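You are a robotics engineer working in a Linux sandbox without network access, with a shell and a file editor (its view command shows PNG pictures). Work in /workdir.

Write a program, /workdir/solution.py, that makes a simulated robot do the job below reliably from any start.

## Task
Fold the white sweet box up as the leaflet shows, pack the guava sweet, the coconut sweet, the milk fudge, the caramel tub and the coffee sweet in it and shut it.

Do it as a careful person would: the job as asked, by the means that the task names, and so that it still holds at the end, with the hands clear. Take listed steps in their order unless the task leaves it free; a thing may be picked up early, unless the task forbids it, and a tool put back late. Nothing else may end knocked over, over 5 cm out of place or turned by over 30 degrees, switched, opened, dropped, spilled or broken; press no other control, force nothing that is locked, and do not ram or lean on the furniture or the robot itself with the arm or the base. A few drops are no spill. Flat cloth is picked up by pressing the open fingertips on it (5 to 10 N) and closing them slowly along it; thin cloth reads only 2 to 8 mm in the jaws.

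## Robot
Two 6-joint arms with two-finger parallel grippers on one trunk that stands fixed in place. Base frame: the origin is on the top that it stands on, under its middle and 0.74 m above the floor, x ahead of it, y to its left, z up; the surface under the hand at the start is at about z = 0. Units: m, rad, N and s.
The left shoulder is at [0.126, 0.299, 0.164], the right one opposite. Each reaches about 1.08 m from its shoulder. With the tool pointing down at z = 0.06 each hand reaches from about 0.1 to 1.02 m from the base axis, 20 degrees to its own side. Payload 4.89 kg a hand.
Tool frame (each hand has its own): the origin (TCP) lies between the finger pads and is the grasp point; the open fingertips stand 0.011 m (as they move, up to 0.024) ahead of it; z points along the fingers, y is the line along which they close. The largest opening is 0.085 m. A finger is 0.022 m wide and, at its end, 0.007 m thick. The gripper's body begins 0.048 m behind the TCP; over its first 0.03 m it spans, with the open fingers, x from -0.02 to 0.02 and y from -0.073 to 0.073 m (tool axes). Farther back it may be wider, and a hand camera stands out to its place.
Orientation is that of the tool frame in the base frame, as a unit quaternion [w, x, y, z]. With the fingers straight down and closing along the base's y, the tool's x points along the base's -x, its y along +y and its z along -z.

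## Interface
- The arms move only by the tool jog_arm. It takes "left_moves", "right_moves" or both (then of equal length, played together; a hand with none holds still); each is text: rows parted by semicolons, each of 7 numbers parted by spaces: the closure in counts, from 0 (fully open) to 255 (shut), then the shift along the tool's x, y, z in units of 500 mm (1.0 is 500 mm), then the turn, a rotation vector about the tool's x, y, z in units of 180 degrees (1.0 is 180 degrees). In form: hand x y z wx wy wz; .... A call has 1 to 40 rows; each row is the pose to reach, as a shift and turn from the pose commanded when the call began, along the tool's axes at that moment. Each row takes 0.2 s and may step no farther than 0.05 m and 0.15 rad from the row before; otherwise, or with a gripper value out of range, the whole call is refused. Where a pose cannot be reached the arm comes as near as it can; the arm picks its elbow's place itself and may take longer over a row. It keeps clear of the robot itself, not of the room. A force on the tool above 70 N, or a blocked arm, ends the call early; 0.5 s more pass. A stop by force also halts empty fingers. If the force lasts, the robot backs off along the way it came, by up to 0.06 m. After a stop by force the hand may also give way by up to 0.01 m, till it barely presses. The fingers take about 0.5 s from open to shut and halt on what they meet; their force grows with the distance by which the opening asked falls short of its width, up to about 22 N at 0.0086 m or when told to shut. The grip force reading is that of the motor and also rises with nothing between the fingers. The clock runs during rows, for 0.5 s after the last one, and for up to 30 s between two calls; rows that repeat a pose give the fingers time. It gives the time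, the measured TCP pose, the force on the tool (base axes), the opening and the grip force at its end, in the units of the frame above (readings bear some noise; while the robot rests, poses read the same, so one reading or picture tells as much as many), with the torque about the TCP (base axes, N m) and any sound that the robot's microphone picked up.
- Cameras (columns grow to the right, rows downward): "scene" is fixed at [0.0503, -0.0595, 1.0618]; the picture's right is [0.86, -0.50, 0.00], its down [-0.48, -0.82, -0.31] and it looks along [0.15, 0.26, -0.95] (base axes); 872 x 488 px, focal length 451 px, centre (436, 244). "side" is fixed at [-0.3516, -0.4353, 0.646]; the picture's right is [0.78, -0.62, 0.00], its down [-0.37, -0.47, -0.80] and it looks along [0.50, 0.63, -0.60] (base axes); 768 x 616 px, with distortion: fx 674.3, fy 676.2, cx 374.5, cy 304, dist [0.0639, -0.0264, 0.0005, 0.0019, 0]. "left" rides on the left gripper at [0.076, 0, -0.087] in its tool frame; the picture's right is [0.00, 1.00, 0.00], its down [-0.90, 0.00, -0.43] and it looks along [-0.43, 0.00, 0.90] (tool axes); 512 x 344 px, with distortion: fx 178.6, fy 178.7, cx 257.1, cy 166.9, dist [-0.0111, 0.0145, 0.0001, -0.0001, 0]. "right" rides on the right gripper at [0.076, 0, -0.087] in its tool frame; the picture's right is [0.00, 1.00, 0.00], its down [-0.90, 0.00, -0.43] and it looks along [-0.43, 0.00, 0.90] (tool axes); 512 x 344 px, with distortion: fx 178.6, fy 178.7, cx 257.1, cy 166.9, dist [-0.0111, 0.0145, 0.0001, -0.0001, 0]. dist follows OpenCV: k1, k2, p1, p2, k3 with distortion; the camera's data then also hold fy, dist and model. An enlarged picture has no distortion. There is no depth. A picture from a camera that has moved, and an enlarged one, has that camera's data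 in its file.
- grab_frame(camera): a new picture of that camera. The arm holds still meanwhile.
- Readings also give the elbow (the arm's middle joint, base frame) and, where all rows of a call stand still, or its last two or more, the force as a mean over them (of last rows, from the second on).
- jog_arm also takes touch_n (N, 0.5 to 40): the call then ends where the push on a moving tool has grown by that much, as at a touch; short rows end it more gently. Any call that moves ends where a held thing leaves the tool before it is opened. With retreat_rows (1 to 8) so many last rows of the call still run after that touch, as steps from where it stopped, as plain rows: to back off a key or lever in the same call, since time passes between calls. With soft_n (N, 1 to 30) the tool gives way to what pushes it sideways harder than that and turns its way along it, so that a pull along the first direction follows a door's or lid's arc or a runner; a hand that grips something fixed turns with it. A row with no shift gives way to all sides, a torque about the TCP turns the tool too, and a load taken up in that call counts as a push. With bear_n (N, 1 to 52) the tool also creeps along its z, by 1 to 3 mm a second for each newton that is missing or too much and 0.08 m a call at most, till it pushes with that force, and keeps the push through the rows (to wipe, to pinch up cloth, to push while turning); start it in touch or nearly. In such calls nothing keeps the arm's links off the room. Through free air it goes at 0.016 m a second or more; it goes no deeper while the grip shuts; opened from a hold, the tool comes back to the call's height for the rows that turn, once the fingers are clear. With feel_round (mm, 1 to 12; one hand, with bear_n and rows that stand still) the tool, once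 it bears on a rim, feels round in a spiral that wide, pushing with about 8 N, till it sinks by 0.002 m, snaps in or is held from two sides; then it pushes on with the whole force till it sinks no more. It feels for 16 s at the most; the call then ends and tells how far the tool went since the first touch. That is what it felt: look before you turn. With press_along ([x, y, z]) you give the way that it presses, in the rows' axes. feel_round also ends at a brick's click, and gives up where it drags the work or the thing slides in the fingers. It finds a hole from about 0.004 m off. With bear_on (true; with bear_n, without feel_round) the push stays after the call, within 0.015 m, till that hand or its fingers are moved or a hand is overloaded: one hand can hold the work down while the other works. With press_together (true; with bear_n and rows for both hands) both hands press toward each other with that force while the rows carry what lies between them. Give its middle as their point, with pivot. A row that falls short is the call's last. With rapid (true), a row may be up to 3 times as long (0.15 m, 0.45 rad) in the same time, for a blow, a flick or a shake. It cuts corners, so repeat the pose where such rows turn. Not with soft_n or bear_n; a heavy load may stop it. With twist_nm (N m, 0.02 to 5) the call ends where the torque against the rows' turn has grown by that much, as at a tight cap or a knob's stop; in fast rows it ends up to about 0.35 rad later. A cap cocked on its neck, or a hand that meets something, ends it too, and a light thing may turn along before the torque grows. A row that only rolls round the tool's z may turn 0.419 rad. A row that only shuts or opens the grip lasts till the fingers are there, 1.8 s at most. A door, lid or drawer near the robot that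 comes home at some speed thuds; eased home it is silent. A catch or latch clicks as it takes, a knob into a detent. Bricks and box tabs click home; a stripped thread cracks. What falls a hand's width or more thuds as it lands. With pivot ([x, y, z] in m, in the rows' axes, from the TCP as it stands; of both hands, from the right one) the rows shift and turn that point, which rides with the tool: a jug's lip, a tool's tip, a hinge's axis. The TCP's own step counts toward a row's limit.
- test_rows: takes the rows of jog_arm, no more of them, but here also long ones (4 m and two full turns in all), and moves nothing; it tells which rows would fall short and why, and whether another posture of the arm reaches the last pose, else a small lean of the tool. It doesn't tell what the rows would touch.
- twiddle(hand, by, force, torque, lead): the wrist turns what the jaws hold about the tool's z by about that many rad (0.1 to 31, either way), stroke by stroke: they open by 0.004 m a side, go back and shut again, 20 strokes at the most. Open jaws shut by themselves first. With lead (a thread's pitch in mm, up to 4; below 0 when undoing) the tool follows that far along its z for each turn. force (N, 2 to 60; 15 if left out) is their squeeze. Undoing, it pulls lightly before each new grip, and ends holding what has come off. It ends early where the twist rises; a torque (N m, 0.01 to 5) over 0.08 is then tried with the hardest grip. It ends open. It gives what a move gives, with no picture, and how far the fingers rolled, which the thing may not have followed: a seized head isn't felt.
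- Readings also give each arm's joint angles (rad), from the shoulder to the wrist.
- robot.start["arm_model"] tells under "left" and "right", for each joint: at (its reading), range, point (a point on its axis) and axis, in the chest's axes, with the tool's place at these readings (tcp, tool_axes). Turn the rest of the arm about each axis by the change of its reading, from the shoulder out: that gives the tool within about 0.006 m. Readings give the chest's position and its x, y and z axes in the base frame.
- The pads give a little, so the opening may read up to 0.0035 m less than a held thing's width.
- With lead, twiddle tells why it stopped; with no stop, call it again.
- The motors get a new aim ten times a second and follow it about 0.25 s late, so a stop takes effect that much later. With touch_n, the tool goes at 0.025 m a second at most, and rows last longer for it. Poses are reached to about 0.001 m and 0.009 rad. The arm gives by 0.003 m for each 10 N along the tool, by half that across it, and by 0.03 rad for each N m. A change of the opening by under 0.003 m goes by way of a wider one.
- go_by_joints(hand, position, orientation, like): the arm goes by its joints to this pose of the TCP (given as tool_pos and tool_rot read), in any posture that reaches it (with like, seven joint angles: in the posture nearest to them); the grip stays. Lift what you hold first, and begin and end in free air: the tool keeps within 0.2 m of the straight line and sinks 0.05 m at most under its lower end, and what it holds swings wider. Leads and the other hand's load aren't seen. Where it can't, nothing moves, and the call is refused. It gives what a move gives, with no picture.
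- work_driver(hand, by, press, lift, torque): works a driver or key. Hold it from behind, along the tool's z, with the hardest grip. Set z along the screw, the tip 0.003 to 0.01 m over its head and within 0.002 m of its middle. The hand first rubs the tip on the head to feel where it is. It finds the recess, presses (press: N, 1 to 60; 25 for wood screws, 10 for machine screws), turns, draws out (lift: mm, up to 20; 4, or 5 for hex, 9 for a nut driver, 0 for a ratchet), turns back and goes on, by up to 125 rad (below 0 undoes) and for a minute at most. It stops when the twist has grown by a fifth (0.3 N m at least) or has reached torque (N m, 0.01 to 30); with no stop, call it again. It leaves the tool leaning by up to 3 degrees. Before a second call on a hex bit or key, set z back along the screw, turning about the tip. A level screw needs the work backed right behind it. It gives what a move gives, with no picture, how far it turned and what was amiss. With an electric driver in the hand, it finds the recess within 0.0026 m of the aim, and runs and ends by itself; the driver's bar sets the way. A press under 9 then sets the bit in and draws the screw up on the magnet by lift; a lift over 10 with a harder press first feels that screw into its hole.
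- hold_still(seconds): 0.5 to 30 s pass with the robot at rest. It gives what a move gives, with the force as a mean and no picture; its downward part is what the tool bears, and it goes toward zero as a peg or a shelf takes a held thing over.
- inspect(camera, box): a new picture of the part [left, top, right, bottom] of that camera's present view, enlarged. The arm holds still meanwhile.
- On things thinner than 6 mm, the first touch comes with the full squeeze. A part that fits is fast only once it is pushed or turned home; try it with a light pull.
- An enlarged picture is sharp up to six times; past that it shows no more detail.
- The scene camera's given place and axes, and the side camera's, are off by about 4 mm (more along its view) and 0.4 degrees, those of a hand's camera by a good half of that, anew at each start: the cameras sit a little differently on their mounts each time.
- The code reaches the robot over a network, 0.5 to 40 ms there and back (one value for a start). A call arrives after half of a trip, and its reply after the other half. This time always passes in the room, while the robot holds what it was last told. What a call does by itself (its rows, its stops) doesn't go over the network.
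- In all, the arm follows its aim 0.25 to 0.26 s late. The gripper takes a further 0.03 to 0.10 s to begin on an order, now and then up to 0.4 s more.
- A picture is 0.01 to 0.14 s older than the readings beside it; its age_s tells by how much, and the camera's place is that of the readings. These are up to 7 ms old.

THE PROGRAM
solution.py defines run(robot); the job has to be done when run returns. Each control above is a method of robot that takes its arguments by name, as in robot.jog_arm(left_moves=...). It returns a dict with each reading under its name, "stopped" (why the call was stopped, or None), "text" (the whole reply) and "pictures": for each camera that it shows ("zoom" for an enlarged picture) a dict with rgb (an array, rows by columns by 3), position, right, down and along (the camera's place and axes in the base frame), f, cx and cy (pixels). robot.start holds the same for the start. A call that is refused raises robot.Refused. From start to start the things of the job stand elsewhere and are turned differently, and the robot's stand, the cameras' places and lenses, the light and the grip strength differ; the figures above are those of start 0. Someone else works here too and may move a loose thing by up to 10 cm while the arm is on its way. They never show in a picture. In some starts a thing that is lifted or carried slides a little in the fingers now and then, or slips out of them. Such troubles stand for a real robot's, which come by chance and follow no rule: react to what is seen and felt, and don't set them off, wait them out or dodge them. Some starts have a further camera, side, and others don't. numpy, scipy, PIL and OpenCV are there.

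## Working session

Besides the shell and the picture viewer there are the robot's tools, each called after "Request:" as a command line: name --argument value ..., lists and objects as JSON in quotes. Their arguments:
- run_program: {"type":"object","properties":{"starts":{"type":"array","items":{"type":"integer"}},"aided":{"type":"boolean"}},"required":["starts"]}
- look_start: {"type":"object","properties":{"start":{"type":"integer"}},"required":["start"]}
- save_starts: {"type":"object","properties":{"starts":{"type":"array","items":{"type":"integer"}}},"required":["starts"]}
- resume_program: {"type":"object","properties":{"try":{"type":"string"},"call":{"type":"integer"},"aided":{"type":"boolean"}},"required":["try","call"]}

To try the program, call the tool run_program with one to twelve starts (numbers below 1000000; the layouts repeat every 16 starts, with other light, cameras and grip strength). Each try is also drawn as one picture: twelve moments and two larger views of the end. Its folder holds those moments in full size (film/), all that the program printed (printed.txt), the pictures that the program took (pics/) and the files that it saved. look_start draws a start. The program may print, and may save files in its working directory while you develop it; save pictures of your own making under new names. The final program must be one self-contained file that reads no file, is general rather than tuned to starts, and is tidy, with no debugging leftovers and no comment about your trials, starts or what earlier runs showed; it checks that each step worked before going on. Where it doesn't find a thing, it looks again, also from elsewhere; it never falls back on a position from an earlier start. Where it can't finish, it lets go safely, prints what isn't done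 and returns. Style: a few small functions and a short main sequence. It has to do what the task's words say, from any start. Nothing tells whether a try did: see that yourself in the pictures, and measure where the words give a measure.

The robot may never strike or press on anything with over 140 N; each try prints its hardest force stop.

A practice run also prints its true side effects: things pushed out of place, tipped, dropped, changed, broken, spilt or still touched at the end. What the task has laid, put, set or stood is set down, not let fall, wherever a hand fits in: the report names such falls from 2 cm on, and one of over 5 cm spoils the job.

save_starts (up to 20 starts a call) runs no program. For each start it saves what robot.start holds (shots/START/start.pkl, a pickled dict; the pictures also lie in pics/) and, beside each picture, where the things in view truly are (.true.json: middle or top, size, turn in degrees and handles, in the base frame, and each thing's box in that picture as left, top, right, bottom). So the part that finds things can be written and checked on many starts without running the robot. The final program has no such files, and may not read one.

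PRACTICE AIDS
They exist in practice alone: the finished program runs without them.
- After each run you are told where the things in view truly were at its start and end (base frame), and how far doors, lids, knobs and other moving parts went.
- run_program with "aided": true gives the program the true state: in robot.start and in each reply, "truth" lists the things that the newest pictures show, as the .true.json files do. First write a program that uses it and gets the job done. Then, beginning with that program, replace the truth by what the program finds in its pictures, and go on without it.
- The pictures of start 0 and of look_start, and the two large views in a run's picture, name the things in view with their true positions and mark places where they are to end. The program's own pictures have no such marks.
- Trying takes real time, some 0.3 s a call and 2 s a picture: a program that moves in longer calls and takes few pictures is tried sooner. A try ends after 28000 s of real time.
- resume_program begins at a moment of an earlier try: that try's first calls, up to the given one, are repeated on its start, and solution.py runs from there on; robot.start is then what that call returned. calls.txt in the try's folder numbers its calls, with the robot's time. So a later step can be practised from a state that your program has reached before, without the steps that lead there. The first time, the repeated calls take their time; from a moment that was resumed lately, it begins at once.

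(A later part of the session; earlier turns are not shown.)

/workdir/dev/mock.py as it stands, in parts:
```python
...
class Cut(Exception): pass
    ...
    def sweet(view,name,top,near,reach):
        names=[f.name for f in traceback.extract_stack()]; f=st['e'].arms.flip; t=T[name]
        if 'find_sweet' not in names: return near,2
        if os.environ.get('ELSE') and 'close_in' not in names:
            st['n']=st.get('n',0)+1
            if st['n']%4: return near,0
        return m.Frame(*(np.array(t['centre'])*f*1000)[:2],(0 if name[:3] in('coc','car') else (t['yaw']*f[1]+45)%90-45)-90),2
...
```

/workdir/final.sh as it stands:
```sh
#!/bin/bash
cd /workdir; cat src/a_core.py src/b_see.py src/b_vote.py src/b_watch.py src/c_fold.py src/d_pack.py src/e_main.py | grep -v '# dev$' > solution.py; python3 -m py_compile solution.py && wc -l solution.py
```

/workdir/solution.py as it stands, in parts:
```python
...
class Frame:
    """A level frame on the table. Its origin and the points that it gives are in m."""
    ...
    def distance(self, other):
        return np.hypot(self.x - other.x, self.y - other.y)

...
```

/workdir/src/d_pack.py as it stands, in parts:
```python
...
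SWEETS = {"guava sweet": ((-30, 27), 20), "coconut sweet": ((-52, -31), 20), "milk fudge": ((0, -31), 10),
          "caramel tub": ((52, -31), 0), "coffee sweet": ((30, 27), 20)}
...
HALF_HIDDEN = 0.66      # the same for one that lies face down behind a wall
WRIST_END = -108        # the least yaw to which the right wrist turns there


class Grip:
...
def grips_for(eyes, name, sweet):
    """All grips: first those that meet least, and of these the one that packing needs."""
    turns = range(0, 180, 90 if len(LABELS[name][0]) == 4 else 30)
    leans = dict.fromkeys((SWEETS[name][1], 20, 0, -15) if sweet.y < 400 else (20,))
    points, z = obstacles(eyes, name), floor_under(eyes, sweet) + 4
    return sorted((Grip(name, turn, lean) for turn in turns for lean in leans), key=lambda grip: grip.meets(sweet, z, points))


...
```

```bash
cd /workdir && cp old/d_pack_073.py src/d_pack.py && python3 - <<'E'
p='/workdir/src/d_pack.py'
s=open(p).read()
s=s.replace('''WRIST_END = -108        # the least yaw to which the right wrist turns there
''','''WRIST_END = -108        # the least yaw to which the right wrist turns there
LEFT_SHOULDER = Frame(126, 299, 0)
''')
s=s.replace('''    leans = dict.fromkeys((SWEETS[name][1], 20, 0, -15) if sweet.y < 400 else (20,))
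''','''    steeper = (0, -15) if sweet.distance(LEFT_SHOULDER) > 110 else ()
    leans = dict.fromkeys((SWEETS[name][1], 20, *steeper) if sweet.y < 400 else (20,))
''')
open(p,'w').write(s)
E
./final.sh; grep -nE "log\(|say\(|spotted|dropped\(|keep\(|restore|truth|open\(|# dev|skipped|snapped|fitted" solution.py; python3 -m pyflakes solution.py 2>&1 | head; diff old/final_a.py solution.py | head -150
```

```text
1293 solution.py
274:    logs = np.log(picture["rgb"][::3, ::3].reshape(-1, 3) + 8.0)
294:        self.red, self.green, self.blue = cv2.split(np.float32(np.log(cv2.GaussianBlur(rgb, (0, 0), 0.6) + 8) - cast))
python3.13: No module named pyflakes
440a441,452
> def search_standing(view, name, length, near, reach):
>     """Where round the frame near a sweet stands on an edge of that length. Gives a frame and a score up to 1."""
>     strength, edge = LABELS[name][2](view.red, view.green, view.blue), across(rectangle(length, 22), 6, (-6, 5), 30)
> 
>     def score(places):
>         inside, outside = sample_placed(view, strength, edge, places)
>         return np.nan_to_num(np.tanh((inside - outside) / 0.3)).mean(axis=0)
> 
>     place, best = best_place(score, near.place, (*reach, 20), (6, 6, 10))
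>     return Frame(*place), best
> 
> 
855a868
> LEFT_SHOULDER = Frame(126, 299, 0)
880,881c893,895
<     if np.all(np.abs(eyes.box.local(sweet.origin)[:2]) < (92, 84)):
<         return BOX_FLOOR
---
>     beyond_wall = np.max(np.abs(eyes.box.local(sweet.origin)[:2]) - (91.5, 82))
>     if beyond_wall < 10:
>         return BOX_FLOOR if beyond_wall < -10 else WALL_TOP
897c911,912
<     leans = dict.fromkeys((SWEETS[name][1], 20, 0, -15) if sweet.y < 400 else (20,))
---
>     steeper = (0, -15) if sweet.distance(LEFT_SHOULDER) > 110 else ()
>     leans = dict.fromkeys((SWEETS[name][1], 20, *steeper) if sweet.y < 400 else (20,))
903c918
<     """The sweet's frame and score, seen from over the frame near; it may lie on another sweet."""
---
>     """The sweet's frame and score, seen from over the frame near; it may lie on another sweet or on the walls."""
905,906c920,922
<     top = floor_under(eyes, near) + SWEET_HEIGHT
<     seen, score = max((search_sweet(view, name, top + rise, near, (108, 108)) for rise in (0, 8, 17)), key=lambda found: found[1])
---
>     floors = (BOX_FLOOR, BOARD_TOP, BOX_FLOOR + SWEET_HEIGHT, BOARD_TOP + SWEET_HEIGHT, WALL_TOP)
>     found = [search_sweet(view, name, floor + SWEET_HEIGHT, near, (108, 108)) for floor in floors]
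>     seen, score = max(found, key=lambda one: one[1])
937c953
<     raise Failed(f"the {name} is not to be seen")
---
>     return None
954c970
<     arms.go(RIGHT, grip.at(sweet, 58, 13))
---
>     arms.go(RIGHT, grip.at(sweet, max(58, floor + 44), 13))
958c974
<     require(z < 35, f"a finger meets something beside the {grip.name}")
---
>     require(z < floor + 30, f"a finger meets something beside the {grip.name}")
981a998,1011
> def lay_flat(arms, eyes, name, home):
>     """A sweet that fell over the front wall may stand on edge: take it by its ends and tip it over on the board."""
>     outside, inside = eyes.box.moved(0, 114), eyes.box.moved(0, 52)
>     for near, side, reach in ((outside, 1, (18, 108)), (inside, -1, (12, 48)), (home, 1, (24, 24))):
>         view = eyes.view(RIGHT, near.tool(0, 0, 110, 0, 20, 0, 85))
>         for turn in (90, 0):
>             grip = Grip(name, turn, 20 * side)
>             sweet, score = search_standing(view, name, grip.width, near, reach)
>             if score > 0.7:
>                 pick_up(arms, grip, sweet.moved(0, 4 * side, 90 - turn), floor_under(eyes, near))
>                 return set_down(arms, eyes, Grip(name, turn, -20 * side), home.moved(0, 0, 90 - turn))
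>     raise Failed(f"the {name} is not to be seen")
> 
> 
988a1019
>         require(sweet or home, f"the {name} is not to be seen")
990,992d1020
<         grips = grips_for(eyes, name, sweet)
<         grip, misses = grips[misses // 2 % len(grips)], misses + 1
<         direct = (grip.turn, grip.lean) == (0, lean)
993a1022,1027
>             if not sweet:
>                 lay_flat(arms, eyes, name, home)
>                 continue
>             grips = grips_for(eyes, name, sweet)
>             grip, misses = grips[misses // 2 % len(grips)], misses + 1
>             direct = (grip.turn, grip.lean) == (0, lean)
```

```bash
cd /workdir && cat src/b_see.py src/b_watch.py; cat dev/ends.py
```

```text
# ---------------------------------------------------------------- the blank

def symmetric(*half):
    return [*half, *[(-x, y) for x, y in half[::-1]]]


def blank_panels():
    """name: (parent, nearest point of its hinge line, corners), in mm on the flat blank."""
    panels = {"base": (None, (0, 1), symmetric((91.5, -84), (91.5, 84))),
              "front": ("base", (0, 84), symmetric((93, 84), (93, 135))),
              "rim": ("front", (0, 135), symmetric((88, 135), (88, 140.5))),
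              "inner": ("rim", (0, 140.5), symmetric((88, 140.5), (85, 188))),
              "back": ("base", (0, -84), symmetric((92, -84), (92, -133))),
              "lid": ("back", (0, -133), symmetric((88, -133), (88, -291))),
              "flap": ("lid", (0, -291), symmetric((83, -291), (71, -332)))}
    for side in (-1, 1):
        wall = ("wall", side)
        half = {wall: ("base", (91.5, 0), [(91.5, -81), (140.5, -81), (140.5, 81), (91.5, 81)]),
                ("tab", side): ("inner", (0, 188), [(31, 188), (33, 191), (65, 191), (67, 188)]),
                ("wing", side): ("lid", (88, 0), [(88, -140), (98, -143), (112, -158), (128.5, -184), (128.5, -268), (88, -284)])}
        for end, tip in ((-1, 136.5), (1, 142)):
            corners = [(94.5, 81), (94.5, tip), (128, tip), (138.5, tip - 20), (138.5, 81)]
            half["ear", side, end] = (wall, (0, end * 81), np.multiply(corners, (1, end)))
        panels.update({name: (parent, np.multiply(hinge, (side, 1)), np.multiply(corners, (side, 1)))
                       for name, (parent, hinge, corners) in half.items()})
    return panels


def along_outline(corners, spacing):
    """Evenly spaced points on a polygon, with the direction of its side at each."""
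    points, directions = [], []
    for start, end in zip(np.array(corners, float), np.roll(corners, -1, axis=0)):
        length = np.linalg.norm(end - start)
        count = max(1, round(length / spacing))
        points += [start + (end - start) * (k + 0.5) / count for k in range(count)]
        directions += [(end - start) / length] * count
    return np.array(points), np.array(directions)


PANELS = blank_panels()
EDGES = np.array([[index, *point, z, *(point + direction), z]
                  for index, (_, _, corners) in enumerate(PANELS.values())
                  for point, direction in zip(*along_outline(corners, 4)) for z in (-1.5, 1.5)])


def fold_up(state, panel, points):
    """Where points of the flat blank lie for a state (x, y, yaw, and each panel's angle)."""
    turns, shifts = {None: about("z", state[2])}, {None: np.array([state[0], state[1], 1.5])}
    for (name, (parent, hinge, _)), angle in zip(PANELS.items(), state[3:]):
        hinge = np.array([*hinge, 0.0])
        turn = cv2.Rodrigues(np.array([hinge[1], -hinge[0], 0]) * np.radians(angle) / np.hypot(*hinge[:2]))[0]
        turns[name], shifts[name] = turns[parent] @ turn, shifts[parent] + turns[parent] @ (hinge - turn @ hinge)
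    turns, shifts = (np.array([table[name] for name in PANELS])[np.asarray(panel, int)] for table in (turns, shifts))
    return ((turns @ points[..., None])[..., 0] + shifts) / 1000


# ---------------------------------------------------------------- pictures

def ramp(values, low, high):
    return np.clip((values - low) / (high - low), 0, 1)


def sample(image, pixels):
    pixels = np.clip(pixels, -9, 9999).astype(np.float32)
    rows = pixels.reshape(-1, pixels.shape[-2], 2)
    return cv2.remap(image, rows, None, cv2.INTER_LINEAR, borderValue=np.nan).reshape(pixels.shape[:-1])


def colour_cast(picture):
    """The shift of the log colours under which the picture's brighter half holds most grey and most wood."""
    logs = np.log(picture["rgb"][::3, ::3].reshape(-1, 3) + 8.0)
    tints, wood = (logs - logs[:, 1:2])[logs[:, 1] > np.median(logs[:, 1])], np.array([0.13, 0, -0.25])

    def near(tint, within=0.05):
        return tints[np.abs(tints - tint).max(axis=1) < within]

    casts = np.array([(red, 0, blue) for red in range(-8, 9) for blue in range(-8, 9)]) / 40
    cast = max(casts, key=lambda cast: len(near(cast)) * len(near(cast + wood)))
    return np.median(near(cast + wood, 0.1), axis=0) - wood


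class View:
    """A picture without distortion and colour cast; mount is its camera's shift (mm) and turn."""

    def __init__(self, picture, flip, cast, hand=None, mount=np.zeros(6)):
        self.hand, self.mount, self.position = hand, mount, picture["position"] * flip
        self.axes = np.column_stack([picture[name] * flip for name in ("right", "down", "along")])
        self.lens = np.array([[picture["f"], 0, picture["cx"] - 0.5],
                              [0, picture.get("fy", picture["f"]), picture["cy"] - 0.5], [0, 0, 1]])
        rgb = cv2.undistort(picture["rgb"].astype(np.float32), self.lens, np.array(picture.get("dist", np.zeros(5))))
        self.red, self.green, self.blue = cv2.split(np.float32(np.log(cv2.GaussianBlur(rgb, (0, 0), 0.6) + 8) - cast))
        self.wood = ramp(self.red - self.blue, 0.04, 0.32)

    def pixels(self, points):
        local = ((points - self.position) @ self.axes - self.mount[:3] / 1000) @ cv2.Rodrigues(np.radians(self.mount[3:]))[0]
        return local @ self.lens[:2].T / np.maximum(local[..., 2:], 0.01)


def silhouette(view, state):
    """The rows of EDGES that bound the box in this view, their pixels and the outward normals."""
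    points, ahead = (view.pixels(fold_up(state, EDGES[:, 0], EDGES[:, k:k + 3])) for k in (1, 4))
    cover = np.zeros(np.multiply(view.wood.shape, 3), np.float32)
    for index, (_, _, corners) in enumerate(PANELS.values()):
        slab = np.array([(x, y, z) for x, y in corners for z in (-1.5, 1.5)])
        hull = cv2.convexHull(np.int32(np.round(3 * view.pixels(fold_up(state, [index], slab)))))
        cv2.fillConvexPoly(cover, hull, 1)
    normals = (ahead - points) @ [[0, 1], [-1, 0]]
    normals /= np.linalg.norm(normals, axis=1, keepdims=True) + 1e-9
    normals *= np.where(sample(cover, 3 * (points + 2 * normals)) > 0.5, -1, 1)[:, None]
    inside, beside, outside = (sample(cover, 3 * (points + k * normals)) for k in (-2, 0.8, 3))
    bounding = (inside > 0.5) & (beside < 0.5) & (outside < 0.5)
    return EDGES[bounding], points[bounding], normals[bounding]


def match_edges(view, state, reach):
    """For each point of the silhouette, the nearest step from card to wood within reach pixels."""
    edges, points, normals = silhouette(view, state)
    if not len(edges):
        return edges, points, normals, 0
    offsets = np.arange(-reach - 2, reach + 2.1, 0.5)
    lines = points[:, None] + offsets[:, None] * normals[:, None]
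    wood, light = sample(view.wood, lines), sample(view.green, lines)
    step = (wood[:, 8:] - wood[:, :-8] > 0.55) & (light[:, :-8] > np.maximum(light[:, 8:] - 0.35, 4.2))
    crossing = step & (wood[:, 4:-4] <= 0.5) & (wood[:, 5:-3] > 0.5)
    with np.errstate(all="ignore"):
        places = np.where(crossing, offsets[4:-4] + 0.5 * (0.5 - wood[:, 4:-4]) / (wood[:, 5:-3] - wood[:, 4:-4]), np.inf)
    place = places[np.arange(len(places)), np.abs(places).argmin(axis=1)]
    found = np.isfinite(place)
    bare = np.sum(sample(view.wood, points - 2.5 * normals) > 0.7)
    return edges[found], points[found] + place[found, None] * normals[found], normals[found], bare


def fit_box(views, state, spread, mount_spread=np.zeros(6)):
    """Fit the state and the views' mounts to the views; the spreads say how well they are known.

    Gives the state, or None if it stays uncertain or much of its outline lies on bare wood.
    """
    size, mounts = len(state), {view.hand: view.mount for view in views}
    prior, spread = np.hstack([state, *mounts.values()]), np.hstack([spread, *[mount_spread] * len(mounts)])
    guess, free = prior.copy(), np.flatnonzero(spread)

    def misses(vector):
        for view in views:
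            view.mount = vector[size:].reshape(-1, 6)[list(mounts).index(view.hand)]
        return np.concatenate([((view.pixels(fold_up(vector[:size], edges[:, 0], edges[:, 1:4])) - pixels) * normals).sum(axis=1)
                               for view, (edges, pixels, normals, _) in zip(views, matches)])

    for reach in (12, 10, 8, 6, 4, 3, 2, 2, 2):
        matches = [match_edges(view, guess[:size], reach) for view in views]
        miss = misses(guess)
        slopes = np.column_stack([(misses(guess + 0.01 * np.eye(len(guess))[k]) - miss) / 0.01 for k in free])
        weighted = slopes.T / (1 + (3 * miss / reach) ** 2) ** 2 / (reach / 2) ** 2
        covariance = np.linalg.inv(weighted @ slopes + np.diag(spread[free] ** -2.0))
        guess[free] -= covariance @ (weighted @ miss + (guess - prior)[free] / spread[free] ** 2)
        miss = misses(guess)
    doubt = np.max(np.sqrt(np.diag(covariance)[:3]) * (1, 1, 2))
    agreement = len(miss) / (1 + len(miss) + sum(match[3] for match in matches))
    FIT[:] = doubt, agreement, len(miss)  # dev
    return guess[:size] if doubt < 2 and agreement > 0.8 else None


# ---------------------------------------------------------------- keeping track

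LOOK = {LEFT: TABLE.tool(-100, 195, 140, -90, -15), RIGHT: TABLE.tool(165, 190, 140, 90, 15)}
LOOK_BACK = TABLE.tool(220, 150, 160, 0, 15)
ELSEWHERE = np.array([(0, 0, 0), (0, 0, 0.05), (0, -0.03, 0.07)])       # shifts of a pose for further looks


class Eyes:
    """Looks with the hand cameras, and keeps where the box and the board lie and how the box is folded."""

    def __init__(self, arms):
        self.arms, self.box, self.board = arms, None, None
        self.angles = dict.fromkeys(PANELS, 0)
        self.casts, self.mounts = {}, {hand: np.zeros(6) for hand in HANDS}

    def view(self, hand, pose):
        self.arms.go(hand, pose, STAY)
        camera = self.arms.real[hand]
        reply = self.arms.robot.grab_frame(camera=camera)
        snapped(self.arms, camera, self.angles, reply)  # dev
        picture = reply["pictures"][camera]
        cast = self.casts.setdefault(camera, colour_cast(picture))
        return View(picture, self.arms.flip, cast, hand, self.mounts[hand])

    def fit(self, views, mount_spread=np.zeros(6), play=2.5):
        """Fit the box to the views from its last place, or else from the best place round that."""
        angles = np.array(list(self.angles.values()))
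        spread = np.r_[50, 50, 20, np.where(angles, play, 0)]
        state = fit_box(views, np.r_[self.box.place, angles], spread, mount_spread)
        if state is None:
            log('   searching', FIT)  # dev
            place, _ = search_wood(views, box_outline(angles), self.box.place, (120, 120, 32), (10, 10, 4))
            state = fit_box(views, np.r_[place, angles], spread, mount_spread)
        if state is not None:
            self.box = Frame(*state[:3])
        fitted(self.arms, state)  # dev
        return state

    def find_box(self, hand, pose=None):
        for shift in ELSEWHERE:
            if self.fit([self.view(hand, shifted(pose or LOOK[hand], shift))]) is not None:
                return self.box
        raise Failed("the box is not to be seen")

    def guide(self, hand, action, *arguments, pose=None):
        """Let the hand act on the box; if that fails it draws back, looks again and repeats it."""
        for _ in range(2):
            try:
                return action(self.arms, hand, self.box, *arguments)
            except Failed as trouble:
                print(f"Trying again: {trouble}.")
                log('RETRY', trouble)  # dev
                self.arms.withdraw(hand)
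                self.find_box(hand, pose)
        return action(self.arms, hand, self.box, *arguments)
import sys,glob
from PIL import Image,ImageDraw
T=[]
for d in sorted(glob.glob(f'runs/{sys.argv[1]}_start*')):
    P=sorted((f for f in glob.glob(d+'/pics/*.png') if f[-8:] in ('left.png','ight.png')),key=lambda f:int(f.split('/')[-1].split('_')[0]))
    n=[int(f.split('/')[-1].split('_')[0]) for f in P]
    k=len(P)-2
    while n[k]-n[k-1]>20 or n[k]-n[k-2]>20 and n[k]-n[k-1]<3 and n[k-1]-n[k-2]>20: k-=1
    for f in [P[k]]+P[k+1::2]:
        im=Image.open(f).convert('RGB').crop((130,30,380,210)); ImageDraw.Draw(im).text((2,2),d.split('start')[1]+' '+f.split('/')[-1][:3],fill=(255,0,255)); T.append(im)
W=6; S=Image.new('RGB',(250*W,180*(-(-len(T)//W))))
for i,im in enumerate(T): S.paste(im,(i%W*250,i//W*180))
S.save('/tmp/a.png')
```

Request:
run_program --starts '[304,305,307,309,311,312,313,315,317,318,319,322]'

```text
start 304: the program ran to its end; ended at 658 s after 395 calls; force stops 0; side effects: none; picture: runs/075_start304/film.png
truly, at the start (base frame, m): white sweet box middle [0.09, 0.171, 0.002], turned 170.0 degrees; guava sweet middle [0.292, -0.143, 0.018], turned 91.0 degrees; white sweet box inside top [0.09, 0.169, 0.003], turned 170.0 degrees; coconut sweet middle [0.297, -0.053, 0.018], turned 87.0 degrees; milk fudge middle [0.301, 0.037, 0.018], turned 81.0 degrees; caramel tub middle [0.306, 0.127, 0.018], turned 87.0 degrees; coffee sweet middle [0.311, 0.217, 0.018], turned 90.0 degrees; sweet box leaflet middle [0.523, 0.116, 0.133], turned -101.0 degrees; yellow face cloth middle [0.356, 0.613, 0.02], its own corners [[0.258, 0.627, 0.003], [0.335, 0.556, 0.003], [0.529, 0.632, 0.003], [0.325, 0.723, 0.005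]], 34% lying open; sweets board middle [0.301, 0.037, 0.005], turned 87.0 degrees; white sweet box left front ear middle [0.223, 0.26, 0.002], turned to -0.0 degrees (shut 90.0, open 0.0)
truly, at the end (base frame, m): white sweet box middle [0.083, 0.195, 0.002], turned 90.0 degrees; guava sweet middle [0.114, 0.227, 0.012], turned 89.0 degrees; white sweet box inside top [0.082, 0.195, 0.003], turned 90.0 degrees; coconut sweet middle [0.05, 0.247, 0.012], turned 87.0 degrees; milk fudge middle [0.051, 0.196, 0.012], turned 90.0 degrees; caramel tub middle [0.047, 0.145, 0.012], turned 88.0 degrees; coffee sweet middle [0.108, 0.166, 0.012], turned 90.0 degrees; white sweet box wall top middle [0.164, 0.195, 0.051], turned to 84.4 degrees (shut 90.0, open 0.0); white sweet box lid flap middle [0.156, 0.195, 0.029], turned to 86.8 degrees (shut 90.0, open 0.0); white sweet box front wall middle [0.168, 0.196, 0.026], turned to 89.4 degrees (shut 90.0, open 0.0); white sweet box inner wall middle [0.16, 0.195, 0.027], turned to 94.7 degrees (shut 90.0, open 0.0); white sweet box right front ear middle [0.164, 0.258, 0.026], turned to 89.6 degrees (shut 90.0, open 0.0); white sweet box back wall middle [-0.002, 0.195, 0.026], turned to 87.5 degrees (shut 90.0, open 0.0); white sweet box left front ear middle [0.164, 0.133, 0.026], turned to 89.6 degrees (shut 90.0, open 0.0); white sweet box lid middle [0.076, 0.195, 0.05], turned to 92.9 degrees (shut 90.0, open 0.0); white sweet box left back ear middle [0.003, 0.131, 0.026], turned to 89.4 degrees (shut 90.0, open 0.0)
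truly, parts that move: white sweet box left front ear turns from 90 (shut) to 0 (open) degrees: -0 at the start, -78.9 to 172 on the way, 89.6 at the end; white sweet box left lid wing turns from 90 (shut) to 0 (open) degrees: 0 at the start, 0 to 172 on the way, 101.7 at the end; white sweet box left back ear turns from 90 (shut) to 0 (open) degrees: 0 at the start, -78.9 to 172 on the way, 89.4 at the end; white sweet box lid flap turns from 90 (shut) to 0 (open) degrees: 0 at the start, -38.9 to 103.7 on the way, 86.8 at the end; white sweet box lid turns from 90 (shut) to 0 (open) degrees: 0 at the start, -1.7 to 92.9 on the way, 92.9 at the end; white sweet box left side turns from 90 (shut) to 0 (open) degrees: 0 at the start, 0 to 161.2 on the way, 90.2 at the end; white sweet box front wall turns from 90 (shut) to 0 (open) degrees: -0 at the start, -0 to 90.6 on the way, 89.4 at the end; white sweet box wall top turns from 90 (shut) to 0 (open) degrees: -0 at the start, -0 to 97.8 on the way, 84.4 at the end
The box is folded, packed and shut.

start 305: the program ran to its end; ended at 81 s after 48 calls; force stops 1, the hardest at 70 N; side effects: none; picture: runs/075_start305/film.png
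truly, at the start (base frame, m): white sweet box middle [0.097, 0.189, 0.002], turned 177.0 degrees; guava sweet middle [0.315, 0.298, 0.018], turned -89.0 degrees; white sweet box inside top [0.097, 0.188, 0.003], turned 177.0 degrees; coconut sweet middle [0.311, 0.208, 0.018], turned -93.0 degrees; milk fudge middle [0.307, 0.118, 0.018], turned -99.0 degrees; caramel tub middle [0.302, 0.028, 0.018], turned -93.0 degrees; coffee sweet middle [0.298, -0.062, 0.018], turned -90.0 degrees; sweet box leaflet middle [0.509, 0.083, 0.133], turned -88.0 degrees; yellow face cloth middle [0.356, 0.613, 0.02], its own corners [[0.258, 0.627, 0.003], [0.335, 0.556, 0.003], [0.529, 0.632, 0.003], [0.325, 0.723, 0.005]], 34% lying open; sweets board middle [0.307, 0.118, 0.005], turned -93.0 degrees
truly, at the end (base frame, m): white sweet box middle [0.069, 0.184, 0.002], turned 174.0 degrees; guava sweet middle [0.315, 0.298, 0.018], turned -89.0 degrees; white sweet box inside top [0.069, 0.182, 0.003], turned 174.0 degrees; coconut sweet middle [0.311, 0.208, 0.018], turned -93.0 degrees; milk fudge middle [0.307, 0.118, 0.018], turned -99.0 degrees; caramel tub middle [0.302, 0.028, 0.018], turned -93.0 degrees; coffee sweet middle [0.298, -0.062, 0.018], turned -90.0 degrees; white sweet box left side middle [0.185, 0.171, 0.002], turned to 0.2 degrees (shut 90.0, open 0.0); white sweet box back wall middle [0.057, 0.076, 0.002], turned to 0.0 degrees (shut 90.0, open 0.0); white sweet box left back ear middle [0.172, 0.063, 0.002], turned to 0.2 degrees (shut 90.0, open 0.0); white sweet box right side middle [-0.038, 0.196, 0.02], turned to 48.9 degrees (shut 90.0, open 0.0); white sweet box front wall middle [0.081, 0.292, 0.002], turned to 0.1 degrees (shut 90.0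, open 0.0); white sweet box right back ear middle [-0.05, 0.088, 0.02], turned to 0.3 degrees (shut 90.0, open 0.0); white sweet box left front ear middle [0.197, 0.28, 0.002], turned to 0.4 degrees (shut 90.0, open 0.0); white sweet box wall top middle [0.085, 0.32, 0.002], turned to 0.0 degrees (shut 90.0, open 0.0); white sweet box lid middle [0.045, -0.027, 0.002], turned to -0.0 degrees (shut 90.0, open 0.0)
truly, parts that move: white sweet box left lid wing turns from 90 (shut) to 0 (open) degrees: 0 at the start, 0 to 0 on the way, 0 at the end; white sweet box lid flap turns from 90 (shut) to 0 (open) degrees: 0 at the start, 0 to 0 on the way, 0 at the end; white sweet box lid turns from 90 (shut) to 0 (open) degrees: 0 at the start, -0.1 to 0 on the way, -0 at the end; white sweet box left back ear turns from 90 (shut) to 0 (open) degrees: 0 at the start, 0 to 0.2 on the way, 0.2 at the end; white sweet box left side turns from 90 (shut) to 0 (open) degrees: 0 at the start, 0 to 0.2 on the way, 0.2 at the end; white sweet box left front ear turns from 90 (shut) to 0 (open) degrees: -0 at the start, -0 to 0.4 on the way, 0.4 at the end; white sweet box front wall turns from 90 (shut) to 0 (open) degrees: -0 at the start, -0 to 0.3 on the way, 0.1 at the end; white sweet box back wall turns from 90 (shut) to 0 (open) degrees: -0 at the start, -0 to 0.1 on the way, 0 at the end
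Trying again: stopped in row 5 (left hand): the force on the tool passed its limit at 70 N (the readings are from after the stop); the commanded pose is now the measured one.
Stopped: the box is not to be seen. Not done: fold the side walls, fold the ears, fold the front wall, fold the lid, pack the sweets, shut the box.

start 307: the program ran to its end; ended at 636 s after 389 calls; force stops 0; side effects: none; picture: runs/075_start307/film.png
truly, at the start (base frame, m): white sweet box middle [0.107, 0.16, 0.002], turned 172.0 degrees; guava sweet middle [0.331, 0.303, 0.018], turned -87.0 degrees; white sweet box inside top [0.107, 0.159, 0.003], turned 172.0 degrees; coconut sweet middle [0.329, 0.213, 0.018], turned -91.0 degrees; milk fudge middle [0.327, 0.123, 0.018], turned -97.0 degrees; caramel tub middle [0.324, 0.033, 0.018], turned -91.0 degrees; coffee sweet middle [0.322, -0.057, 0.018], turned -88.0 degrees; sweet box leaflet middle [0.529, 0.156, 0.133], turned -90.0 degrees; yellow face cloth middle [0.356, 0.613, 0.02], its own corners [[0.258, 0.627, 0.003], [0.335, 0.555, 0.003], [0.529, 0.632, 0.003], [0.325, 0.723, 0.005]], 34% lying open; sweets board middle [0.327, 0.123, 0.005], turned -91.0 degrees; white sweet box left back ear middle [0.207, 0.037, 0.002], turned to 0.0 degrees (shut 90.0, open 0.0); white sweet box left side middle [0.223, 0.144, 0.002], turned to 0.0 degrees (shut 90.0, open 0.0); white sweet box left lid wing middle [0.182, -0.068, 0.002], turned to 0.0 degrees (shut 90.0, open 0.0); white sweet box left front ear middle [0.238, 0.253, 0.002], turned to -0.0 degrees (shut 90.0, open 0.0); white sweet box back wall middle [0.092, 0.052, 0.002], turned to -0.0 degrees (shut 90.0, open 0.0)
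truly, at the end (base frame, m): white sweet box middle [0.087, 0.194, 0.002], turned 90.0 degrees; guava sweet middle [0.116, 0.226, 0.012], turned -91.0 degrees; white sweet box inside top [0.085, 0.194, 0.003], turned 90.0 degrees; coconut sweet middle [0.055, 0.245, 0.012], turned -91.0 degrees; milk fudge middle [0.056, 0.196, 0.012], turned -89.0 degrees; caramel tub middle [0.053, 0.14, 0.012], turned -89.0 degrees; coffee sweet middle [0.114, 0.164, 0.012], turned -89.0 degrees; white sweet box wall top middle [0.168, 0.195, 0.051], turned to 88.6 degrees (shut 90.0, open 0.0); white sweet box lid flap middle [0.16, 0.195, 0.031], turned to 87.2 degrees (shut 90.0, open 0.0); white sweet box front wall middle [0.171, 0.195, 0.026], turned to 89.4 degrees (shut 90.0, open 0.0); white sweet box inner wall middle [0.164, 0.195, 0.027], turned to 90.6 degrees (shut 90.0, open 0.0); white sweet box back wall middle [0.002, 0.194, 0.026], turned to 87.5 degrees (shut 90.0, open 0.0); white sweet box left front ear middle [0.168, 0.132, 0.026], turned to 89.6 degrees (shut 90.0, open 0.0); white sweet box lid middle [0.08, 0.194, 0.051], turned to 92.5 degrees (shut 90.0, open 0.0); white sweet box right back ear middle [0.006, 0.258, 0.026], turned to 89.4 degrees (shut 90.0, open 0.0); white sweet box left back ear middle [0.006, 0.13, 0.026], turned to 89.4 degrees (shut 90.0, open 0.0)
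truly, parts that move: white sweet box left back ear turns from 90 (shut) to 0 (open) degrees: 0 at the start, -78.9 to 172 on the way, 89.4 at the end; white sweet box left side turns from 90 (shut) to 0 (open) degrees: 0 at the start, 0 to 161.3 on the way, 90.2 at the end; white sweet box left lid wing turns from 90 (shut) to 0 (open) degrees: 0 at the start, 0 to 172 on the way, 101.3 at the end; white sweet box left front ear turns from 90 (shut) to 0 (open) degrees: -0 at the start, -78.9 to 172 on the way, 89.6 at the end; white sweet box back wall turns from 90 (shut) to 0 (open) degrees: -0 at the start, -0.6 to 90.6 on the way, 87.5 at the end; white sweet box lid flap turns from 90 (shut) to 0 (open) degrees: 0 at the start, -40.8 to 101.7 on the way, 87.2 at the end; white sweet box lid turns from 90 (shut) to 0 (open) degrees: 0 at the start, -1.4 to 92.5 on the way, 92.5 at the end; white sweet box front wall turns from 90 (shut) to 0 (open) degrees: -0 at the start, -0 to 90.6 on the way, 89.4 at the end
The box is folded, packed and shut.

start 309: the program ran to its end; ended at 649 s after 392 calls; force stops 0; side effects: none; picture: runs/075_start309/film.png
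truly, at the start (base frame, m): white sweet box middle [0.061, 0.247, 0.002], turned 170.0 degrees; guava sweet middle [0.28, 0.344, 0.018], turned -88.0 degrees; white sweet box inside top [0.061, 0.246, 0.003], turned 170.0 degrees; coconut sweet middle [0.277, 0.254, 0.018], turned -92.0 degrees; milk fudge middle [0.275, 0.164, 0.018], turned -98.0 degrees; caramel tub middle [0.272, 0.074, 0.018], turned -92.0 degrees; coffee sweet middle [0.27, -0.016, 0.018], turned -89.0 degrees; sweet box leaflet middle [0.452, 0.111, 0.133], turned -91.0 degrees; yellow face cloth middle [0.306, 0.663, 0.02], its own corners [[0.208, 0.677, 0.003], [0.285, 0.605, 0.003], [0.479, 0.682, 0.003], [0.275, 0.773, 0.005]], 34% lying open; sweets board middle [0.275, 0.164, 0.005], turned -92.0 degrees; white sweet box left back ear middle [0.157, 0.121, 0.002], turned to 0.0 degrees (shut 90.0, open 0.0); white sweet box left lid wing middle [0.129, 0.017, 0.002], turned to 0.0 degrees (shut 90.0, open 0.0); white sweet box left side middle [0.176, 0.228, 0.002], turned to 0.0 degrees (shut 90.0, open 0.0); white sweet box left front ear middle [0.194, 0.336, 0.002], turned to -0.0 degrees (shut 90.0, open 0.0); white sweet box back wall middle [0.043, 0.14, 0.002], turned to -0.0 degrees (shut 90.0, open 0.0)
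truly, at the end (base frame, m): white sweet box middle [0.084, 0.194, 0.002], turned 90.0 degrees; guava sweet middle [0.113, 0.222, 0.012], turned -93.0 degrees; white sweet box inside top [0.083, 0.194, 0.003], turned 90.0 degrees; coconut sweet middle [0.05, 0.245, 0.012], turned -91.0 degrees; milk fudge middle [0.051, 0.192, 0.012], turned -90.0 degrees; caramel tub middle [0.05, 0.143, 0.012], turned -92.0 degrees; coffee sweet middle [0.109, 0.165, 0.012], turned -90.0 degrees; white sweet box wall top middle [0.165, 0.194, 0.051], turned to 88.6 degrees (shut 90.0, open 0.0); white sweet box lid flap middle [0.157, 0.194, 0.03], turned to 87.0 degrees (shut 90.0, open 0.0); white sweet box front wall middle [0.169, 0.194, 0.026], turned to 89.4 degrees (shut 90.0, open 0.0); white sweet box inner wall middle [0.161, 0.194, 0.027], turned to 90.6 degrees (shut 90.0, open 0.0); white sweet box back wall middle [-0.001, 0.193, 0.026], turned to 87.5 degrees (shut 90.0, open 0.0); white sweet box left front ear middle [0.165, 0.132, 0.026], turned to 89.6 degrees (shut 90.0, open 0.0); white sweet box lid middle [0.077, 0.194, 0.05], turned to 92.6 degrees (shut 90.0, open 0.0); white sweet box right back ear middle [0.003, 0.257, 0.026], turned to 89.4 degrees (shut 90.0, open 0.0); white sweet box left back ear middle [0.003, 0.129, 0.026], turned to 89.4 degrees (shut 90.0, open 0.0)
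truly, parts that move: white sweet box left back ear turns from 90 (shut) to 0 (open) degrees: 0 at the start, -78.7 to 172 on the way, 89.4 at the end; white sweet box left lid wing turns from 90 (shut) to 0 (open) degrees: 0 at the start, 0 to 172 on the way, 101.7 at the end; white sweet box left side turns from 90 (shut) to 0 (open) degrees: 0 at the start, 0 to 160.9 on the way, 90.2 at the end; white sweet box left front ear turns from 90 (shut) to 0 (open) degrees: -0 at the start, -78.7 to 172 on the way, 89.6 at the end; white sweet box back wall turns from 90 (shut) to 0 (open) degrees: -0 at the start, -0 to 90.6 on the way, 87.5 at the end; white sweet box lid flap turns from 90 (shut) to 0 (open) degrees: 0 at the start, -37.7 to 105.9 on the way, 87 at the end; white sweet box front wall turns from 90 (shut) to 0 (open) degrees: -0 at the start, -0 to 90.6 on the way, 89.4 at the end; white sweet box wall top turns from 90 (shut) to 0 (open) degrees: -0 at the start, -0 to 97.7 on the way, 88.6 at the end
The box is folded, packed and shut.

start 311: the program ran to its end; ended at 681 s after 421 calls; force stops 0; side effects: none; picture: runs/075_start311/film.png
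truly, at the start (base frame, m): white sweet box middle [0.014, 0.187, 0.002], turned -178.0 degrees; guava sweet middle [0.262, 0.352, 0.018], turned -89.0 degrees; white sweet box inside top [0.014, 0.185, 0.003], turned -178.0 degrees; coconut sweet middle [0.258, 0.262, 0.018], turned -93.0 degrees; milk fudge middle [0.254, 0.172, 0.018], turned -99.0 degrees; caramel tub middle [0.249, 0.083, 0.018], turned -93.0 degrees; coffee sweet middle [0.245, -0.007, 0.018], turned -90.0 degrees; sweet box leaflet middle [0.471, 0.202, 0.133], turned -79.0 degrees; yellow face cloth middle [0.306, 0.663, 0.02], its own corners [[0.208, 0.677, 0.003], [0.285, 0.605, 0.003], [0.479, 0.682, 0.003], [0.275, 0.773, 0.005]], 34% lying open; sweets board middle [0.254, 0.172, 0.005], turned -93.0 degrees; white sweet box left back ear middle [0.134, 0.083, 0.002], turned to 0.0 degrees (shut 90.0, open 0.0); white sweet box left lid wing middle [0.128, -0.024, 0.002], turned to 0.0 degrees (shut 90.0, open 0.0)
truly, at the end (base frame, m): white sweet box middle [0.087, 0.196, 0.002], turned 90.0 degrees; guava sweet middle [0.117, 0.226, 0.012], turned -92.0 degrees; white sweet box inside top [0.085, 0.196, 0.003], turned 90.0 degrees; coconut sweet middle [0.055, 0.248, 0.012], turned -93.0 degrees; milk fudge middle [0.055, 0.195, 0.012], turned -90.0 degrees; caramel tub middle [0.055, 0.145, 0.012], turned -93.0 degrees; coffee sweet middle [0.113, 0.165, 0.012], turned -90.0 degrees; white sweet box wall top middle [0.168, 0.196, 0.051], turned to 85.7 degrees (shut 90.0, open 0.0); white sweet box lid flap middle [0.16, 0.196, 0.031], turned to 87.4 degrees (shut 90.0, open 0.0); white sweet box front wall middle [0.171, 0.196, 0.026], turned to 89.4 degrees (shut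 90.0, open 0.0); white sweet box inner wall middle [0.164, 0.196, 0.027], turned to 93.4 degrees (shut 90.0, open 0.0); white sweet box back wall middle [0.002, 0.196, 0.026], turned to 87.4 degrees (shut 90.0, open 0.0); white sweet box right front ear middle [0.168, 0.259, 0.026], turned to 89.6 degrees (shut 90.0, open 0.0); white sweet box lid middle [0.08, 0.196, 0.051], turned to 92.2 degrees (shut 90.0, open 0.0); white sweet box right back ear middle [0.006, 0.26, 0.026], turned to 89.4 degrees (shut 90.0, open 0.0); white sweet box left back ear middle [0.006, 0.133, 0.026], turned to 89.4 degrees (shut 90.0, open 0.0)
truly, parts that move: white sweet box left back ear turns from 90 (shut) to 0 (open) degrees: 0 at the start, -78.9 to 172 on the way, 89.4 at the end; white sweet box left lid wing turns from 90 (shut) to 0 (open) degrees: 0 at the start, 0 to 172 on the way, 101.6 at the end; white sweet box lid flap turns from 90 (shut) to 0 (open) degrees: 0 at the start, -38.6 to 101.1 on the way, 87.4 at the end; white sweet box lid turns from 90 (shut) to 0 (open) degrees: 0 at the start, -1.3 to 92.2 on the way, 92.2 at the end; white sweet box left side turns from 90 (shut) to 0 (open) degrees: 0 at the start, 0 to 161.3 on the way, 90.1 at the end; white sweet box left front ear turns from 90 (shut) to 0 (open) degrees: -0 at the start, -78.9 to 172 on the way, 89.6 at the end; white sweet box front wall turns from 90 (shut) to 0 (open) degrees: -0 at the start, -0 to 90.6 on the way, 89.4 at the end; white sweet box back wall turns from 90 (shut) to 0 (open) degrees: -0 at the start, -0.4 to 90.5 on the way, 87.4 at the end
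The box is folded, packed and shut.

start 312: the program ran to its end; ended at 642 s after 390 calls; force stops 0; side effects: none; picture: runs/075_start312/film.png
truly, at the start (base frame, m): white sweet box middle [0.059, 0.153, 0.002], turned 176.0 degrees; guava sweet middle [0.255, 0.353, 0.018], turned -86.0 degrees; white sweet box inside top [0.059, 0.151, 0.003], turned 176.0 degrees; coconut sweet middle [0.255, 0.263, 0.018], turned -90.0 degrees; milk fudge middle [0.254, 0.173, 0.018], turned -96.0 degrees; caramel tub middle [0.254, 0.083, 0.018], turned -90.0 degrees; coffee sweet middle [0.253, -0.007, 0.018], turned -87.0 degrees; sweet box leaflet middle [0.465, 0.215, 0.133], turned -82.0 degrees; yellow face cloth middle [0.306, 0.663, 0.02], its own corners [[0.208, 0.677, 0.003], [0.285, 0.605, 0.003], [0.479, 0.682, 0.003], [0.275, 0.773, 0.005]], 34% lying open; sweets board middle [0.254, 0.173, 0.005], turned -90.0 degrees; white sweet box left side middle [0.175, 0.144, 0.002], turned to 0.0 degrees (shut 90.0, open 0.0); white sweet box left back ear middle [0.167, 0.036, 0.002], turned to 0.0 degrees (shut 90.0, open 0.0); white sweet box left front ear middle [0.183, 0.254, 0.002], turned to -0.0 degrees (shut 90.0, open 0.0); white sweet box left lid wing middle [0.149, -0.07, 0.002], turned to 0.0 degrees (shut 90.0, open 0.0)
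truly, at the end (base frame, m): white sweet box middle [0.086, 0.195, 0.002], turned 90.0 degrees; guava sweet middle [0.116, 0.225, 0.012], turned -91.0 degrees; white sweet box inside top [0.084, 0.195, 0.003], turned 90.0 degrees; coconut sweet middle [0.054, 0.244, 0.012], turned -90.0 degrees; milk fudge middle [0.054, 0.193, 0.012], turned -89.0 degrees; caramel tub middle [0.054, 0.143, 0.012], turned -90.0 degrees; coffee sweet middle [0.113, 0.165, 0.012], turned -89.0 degrees; white sweet box wall top middle [0.167, 0.195, 0.051], turned to 87.9 degrees (shut 90.0, open 0.0); white sweet box lid flap middle [0.159, 0.195, 0.031], turned to 87.2 degrees (shut 90.0, open 0.0); white sweet box front wall middle [0.17, 0.195, 0.026], turned to 89.4 degrees (shut 90.0, open 0.0); white sweet box inner wall middle [0.163, 0.195, 0.027], turned to 91.2 degrees (shut 90.0, open 0.0); white sweet box right front ear middle [0.166, 0.258, 0.026], turned to 89.6 degrees (shut 90.0, open 0.0); white sweet box back wall middle [0.001, 0.195, 0.026], turned to 87.5 degrees (shut 90.0, open 0.0); white sweet box left front ear middle [0.167, 0.133, 0.026], turned to 89.6 degrees (shut 90.0, open 0.0); white sweet box lid middle [0.079, 0.195, 0.051], turned to 92.4 degrees (shut 90.0, open 0.0); white sweet box left back ear middle [0.005, 0.131, 0.026], turned to 89.4 degrees (shut 90.0, open 0.0)
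truly, parts that move: white sweet box left side turns from 90 (shut) to 0 (open) degrees: 0 at the start, 0 to 161.2 on the way, 90.1 at the end; white sweet box left back ear turns from 90 (shut) to 0 (open) degrees: 0 at the start, -78.9 to 172 on the way, 89.4 at the end; white sweet box left front ear turns from 90 (shut) to 0 (open) degrees: -0 at the start, -78.9 to 172 on the way, 89.6 at the end; white sweet box left lid wing turns from 90 (shut) to 0 (open) degrees: 0 at the start, 0 to 172 on the way, 101.5 at the end; white sweet box lid flap turns from 90 (shut) to 0 (open) degrees: 0 at the start, -38.8 to 106.3 on the way, 87.2 at the end; white sweet box lid turns from 90 (shut) to 0 (open) degrees: 0 at the start, -1.4 to 92.4 on the way, 92.4 at the end; white sweet box back wall turns from 90 (shut) to 0 (open) degrees: -0 at the start, -0.6 to 90.5 on the way, 87.5 at the end; white sweet box front wall turns from 90 (shut) to 0 (open) degrees: -0 at the start, -0 to 90.6 on the way, 89.4 at the end
The box is folded, packed and shut.

start 313: the program ran to its end; ended at 672 s after 402 calls; force stops 0; side effects: none; picture: runs/075_start313/film.png
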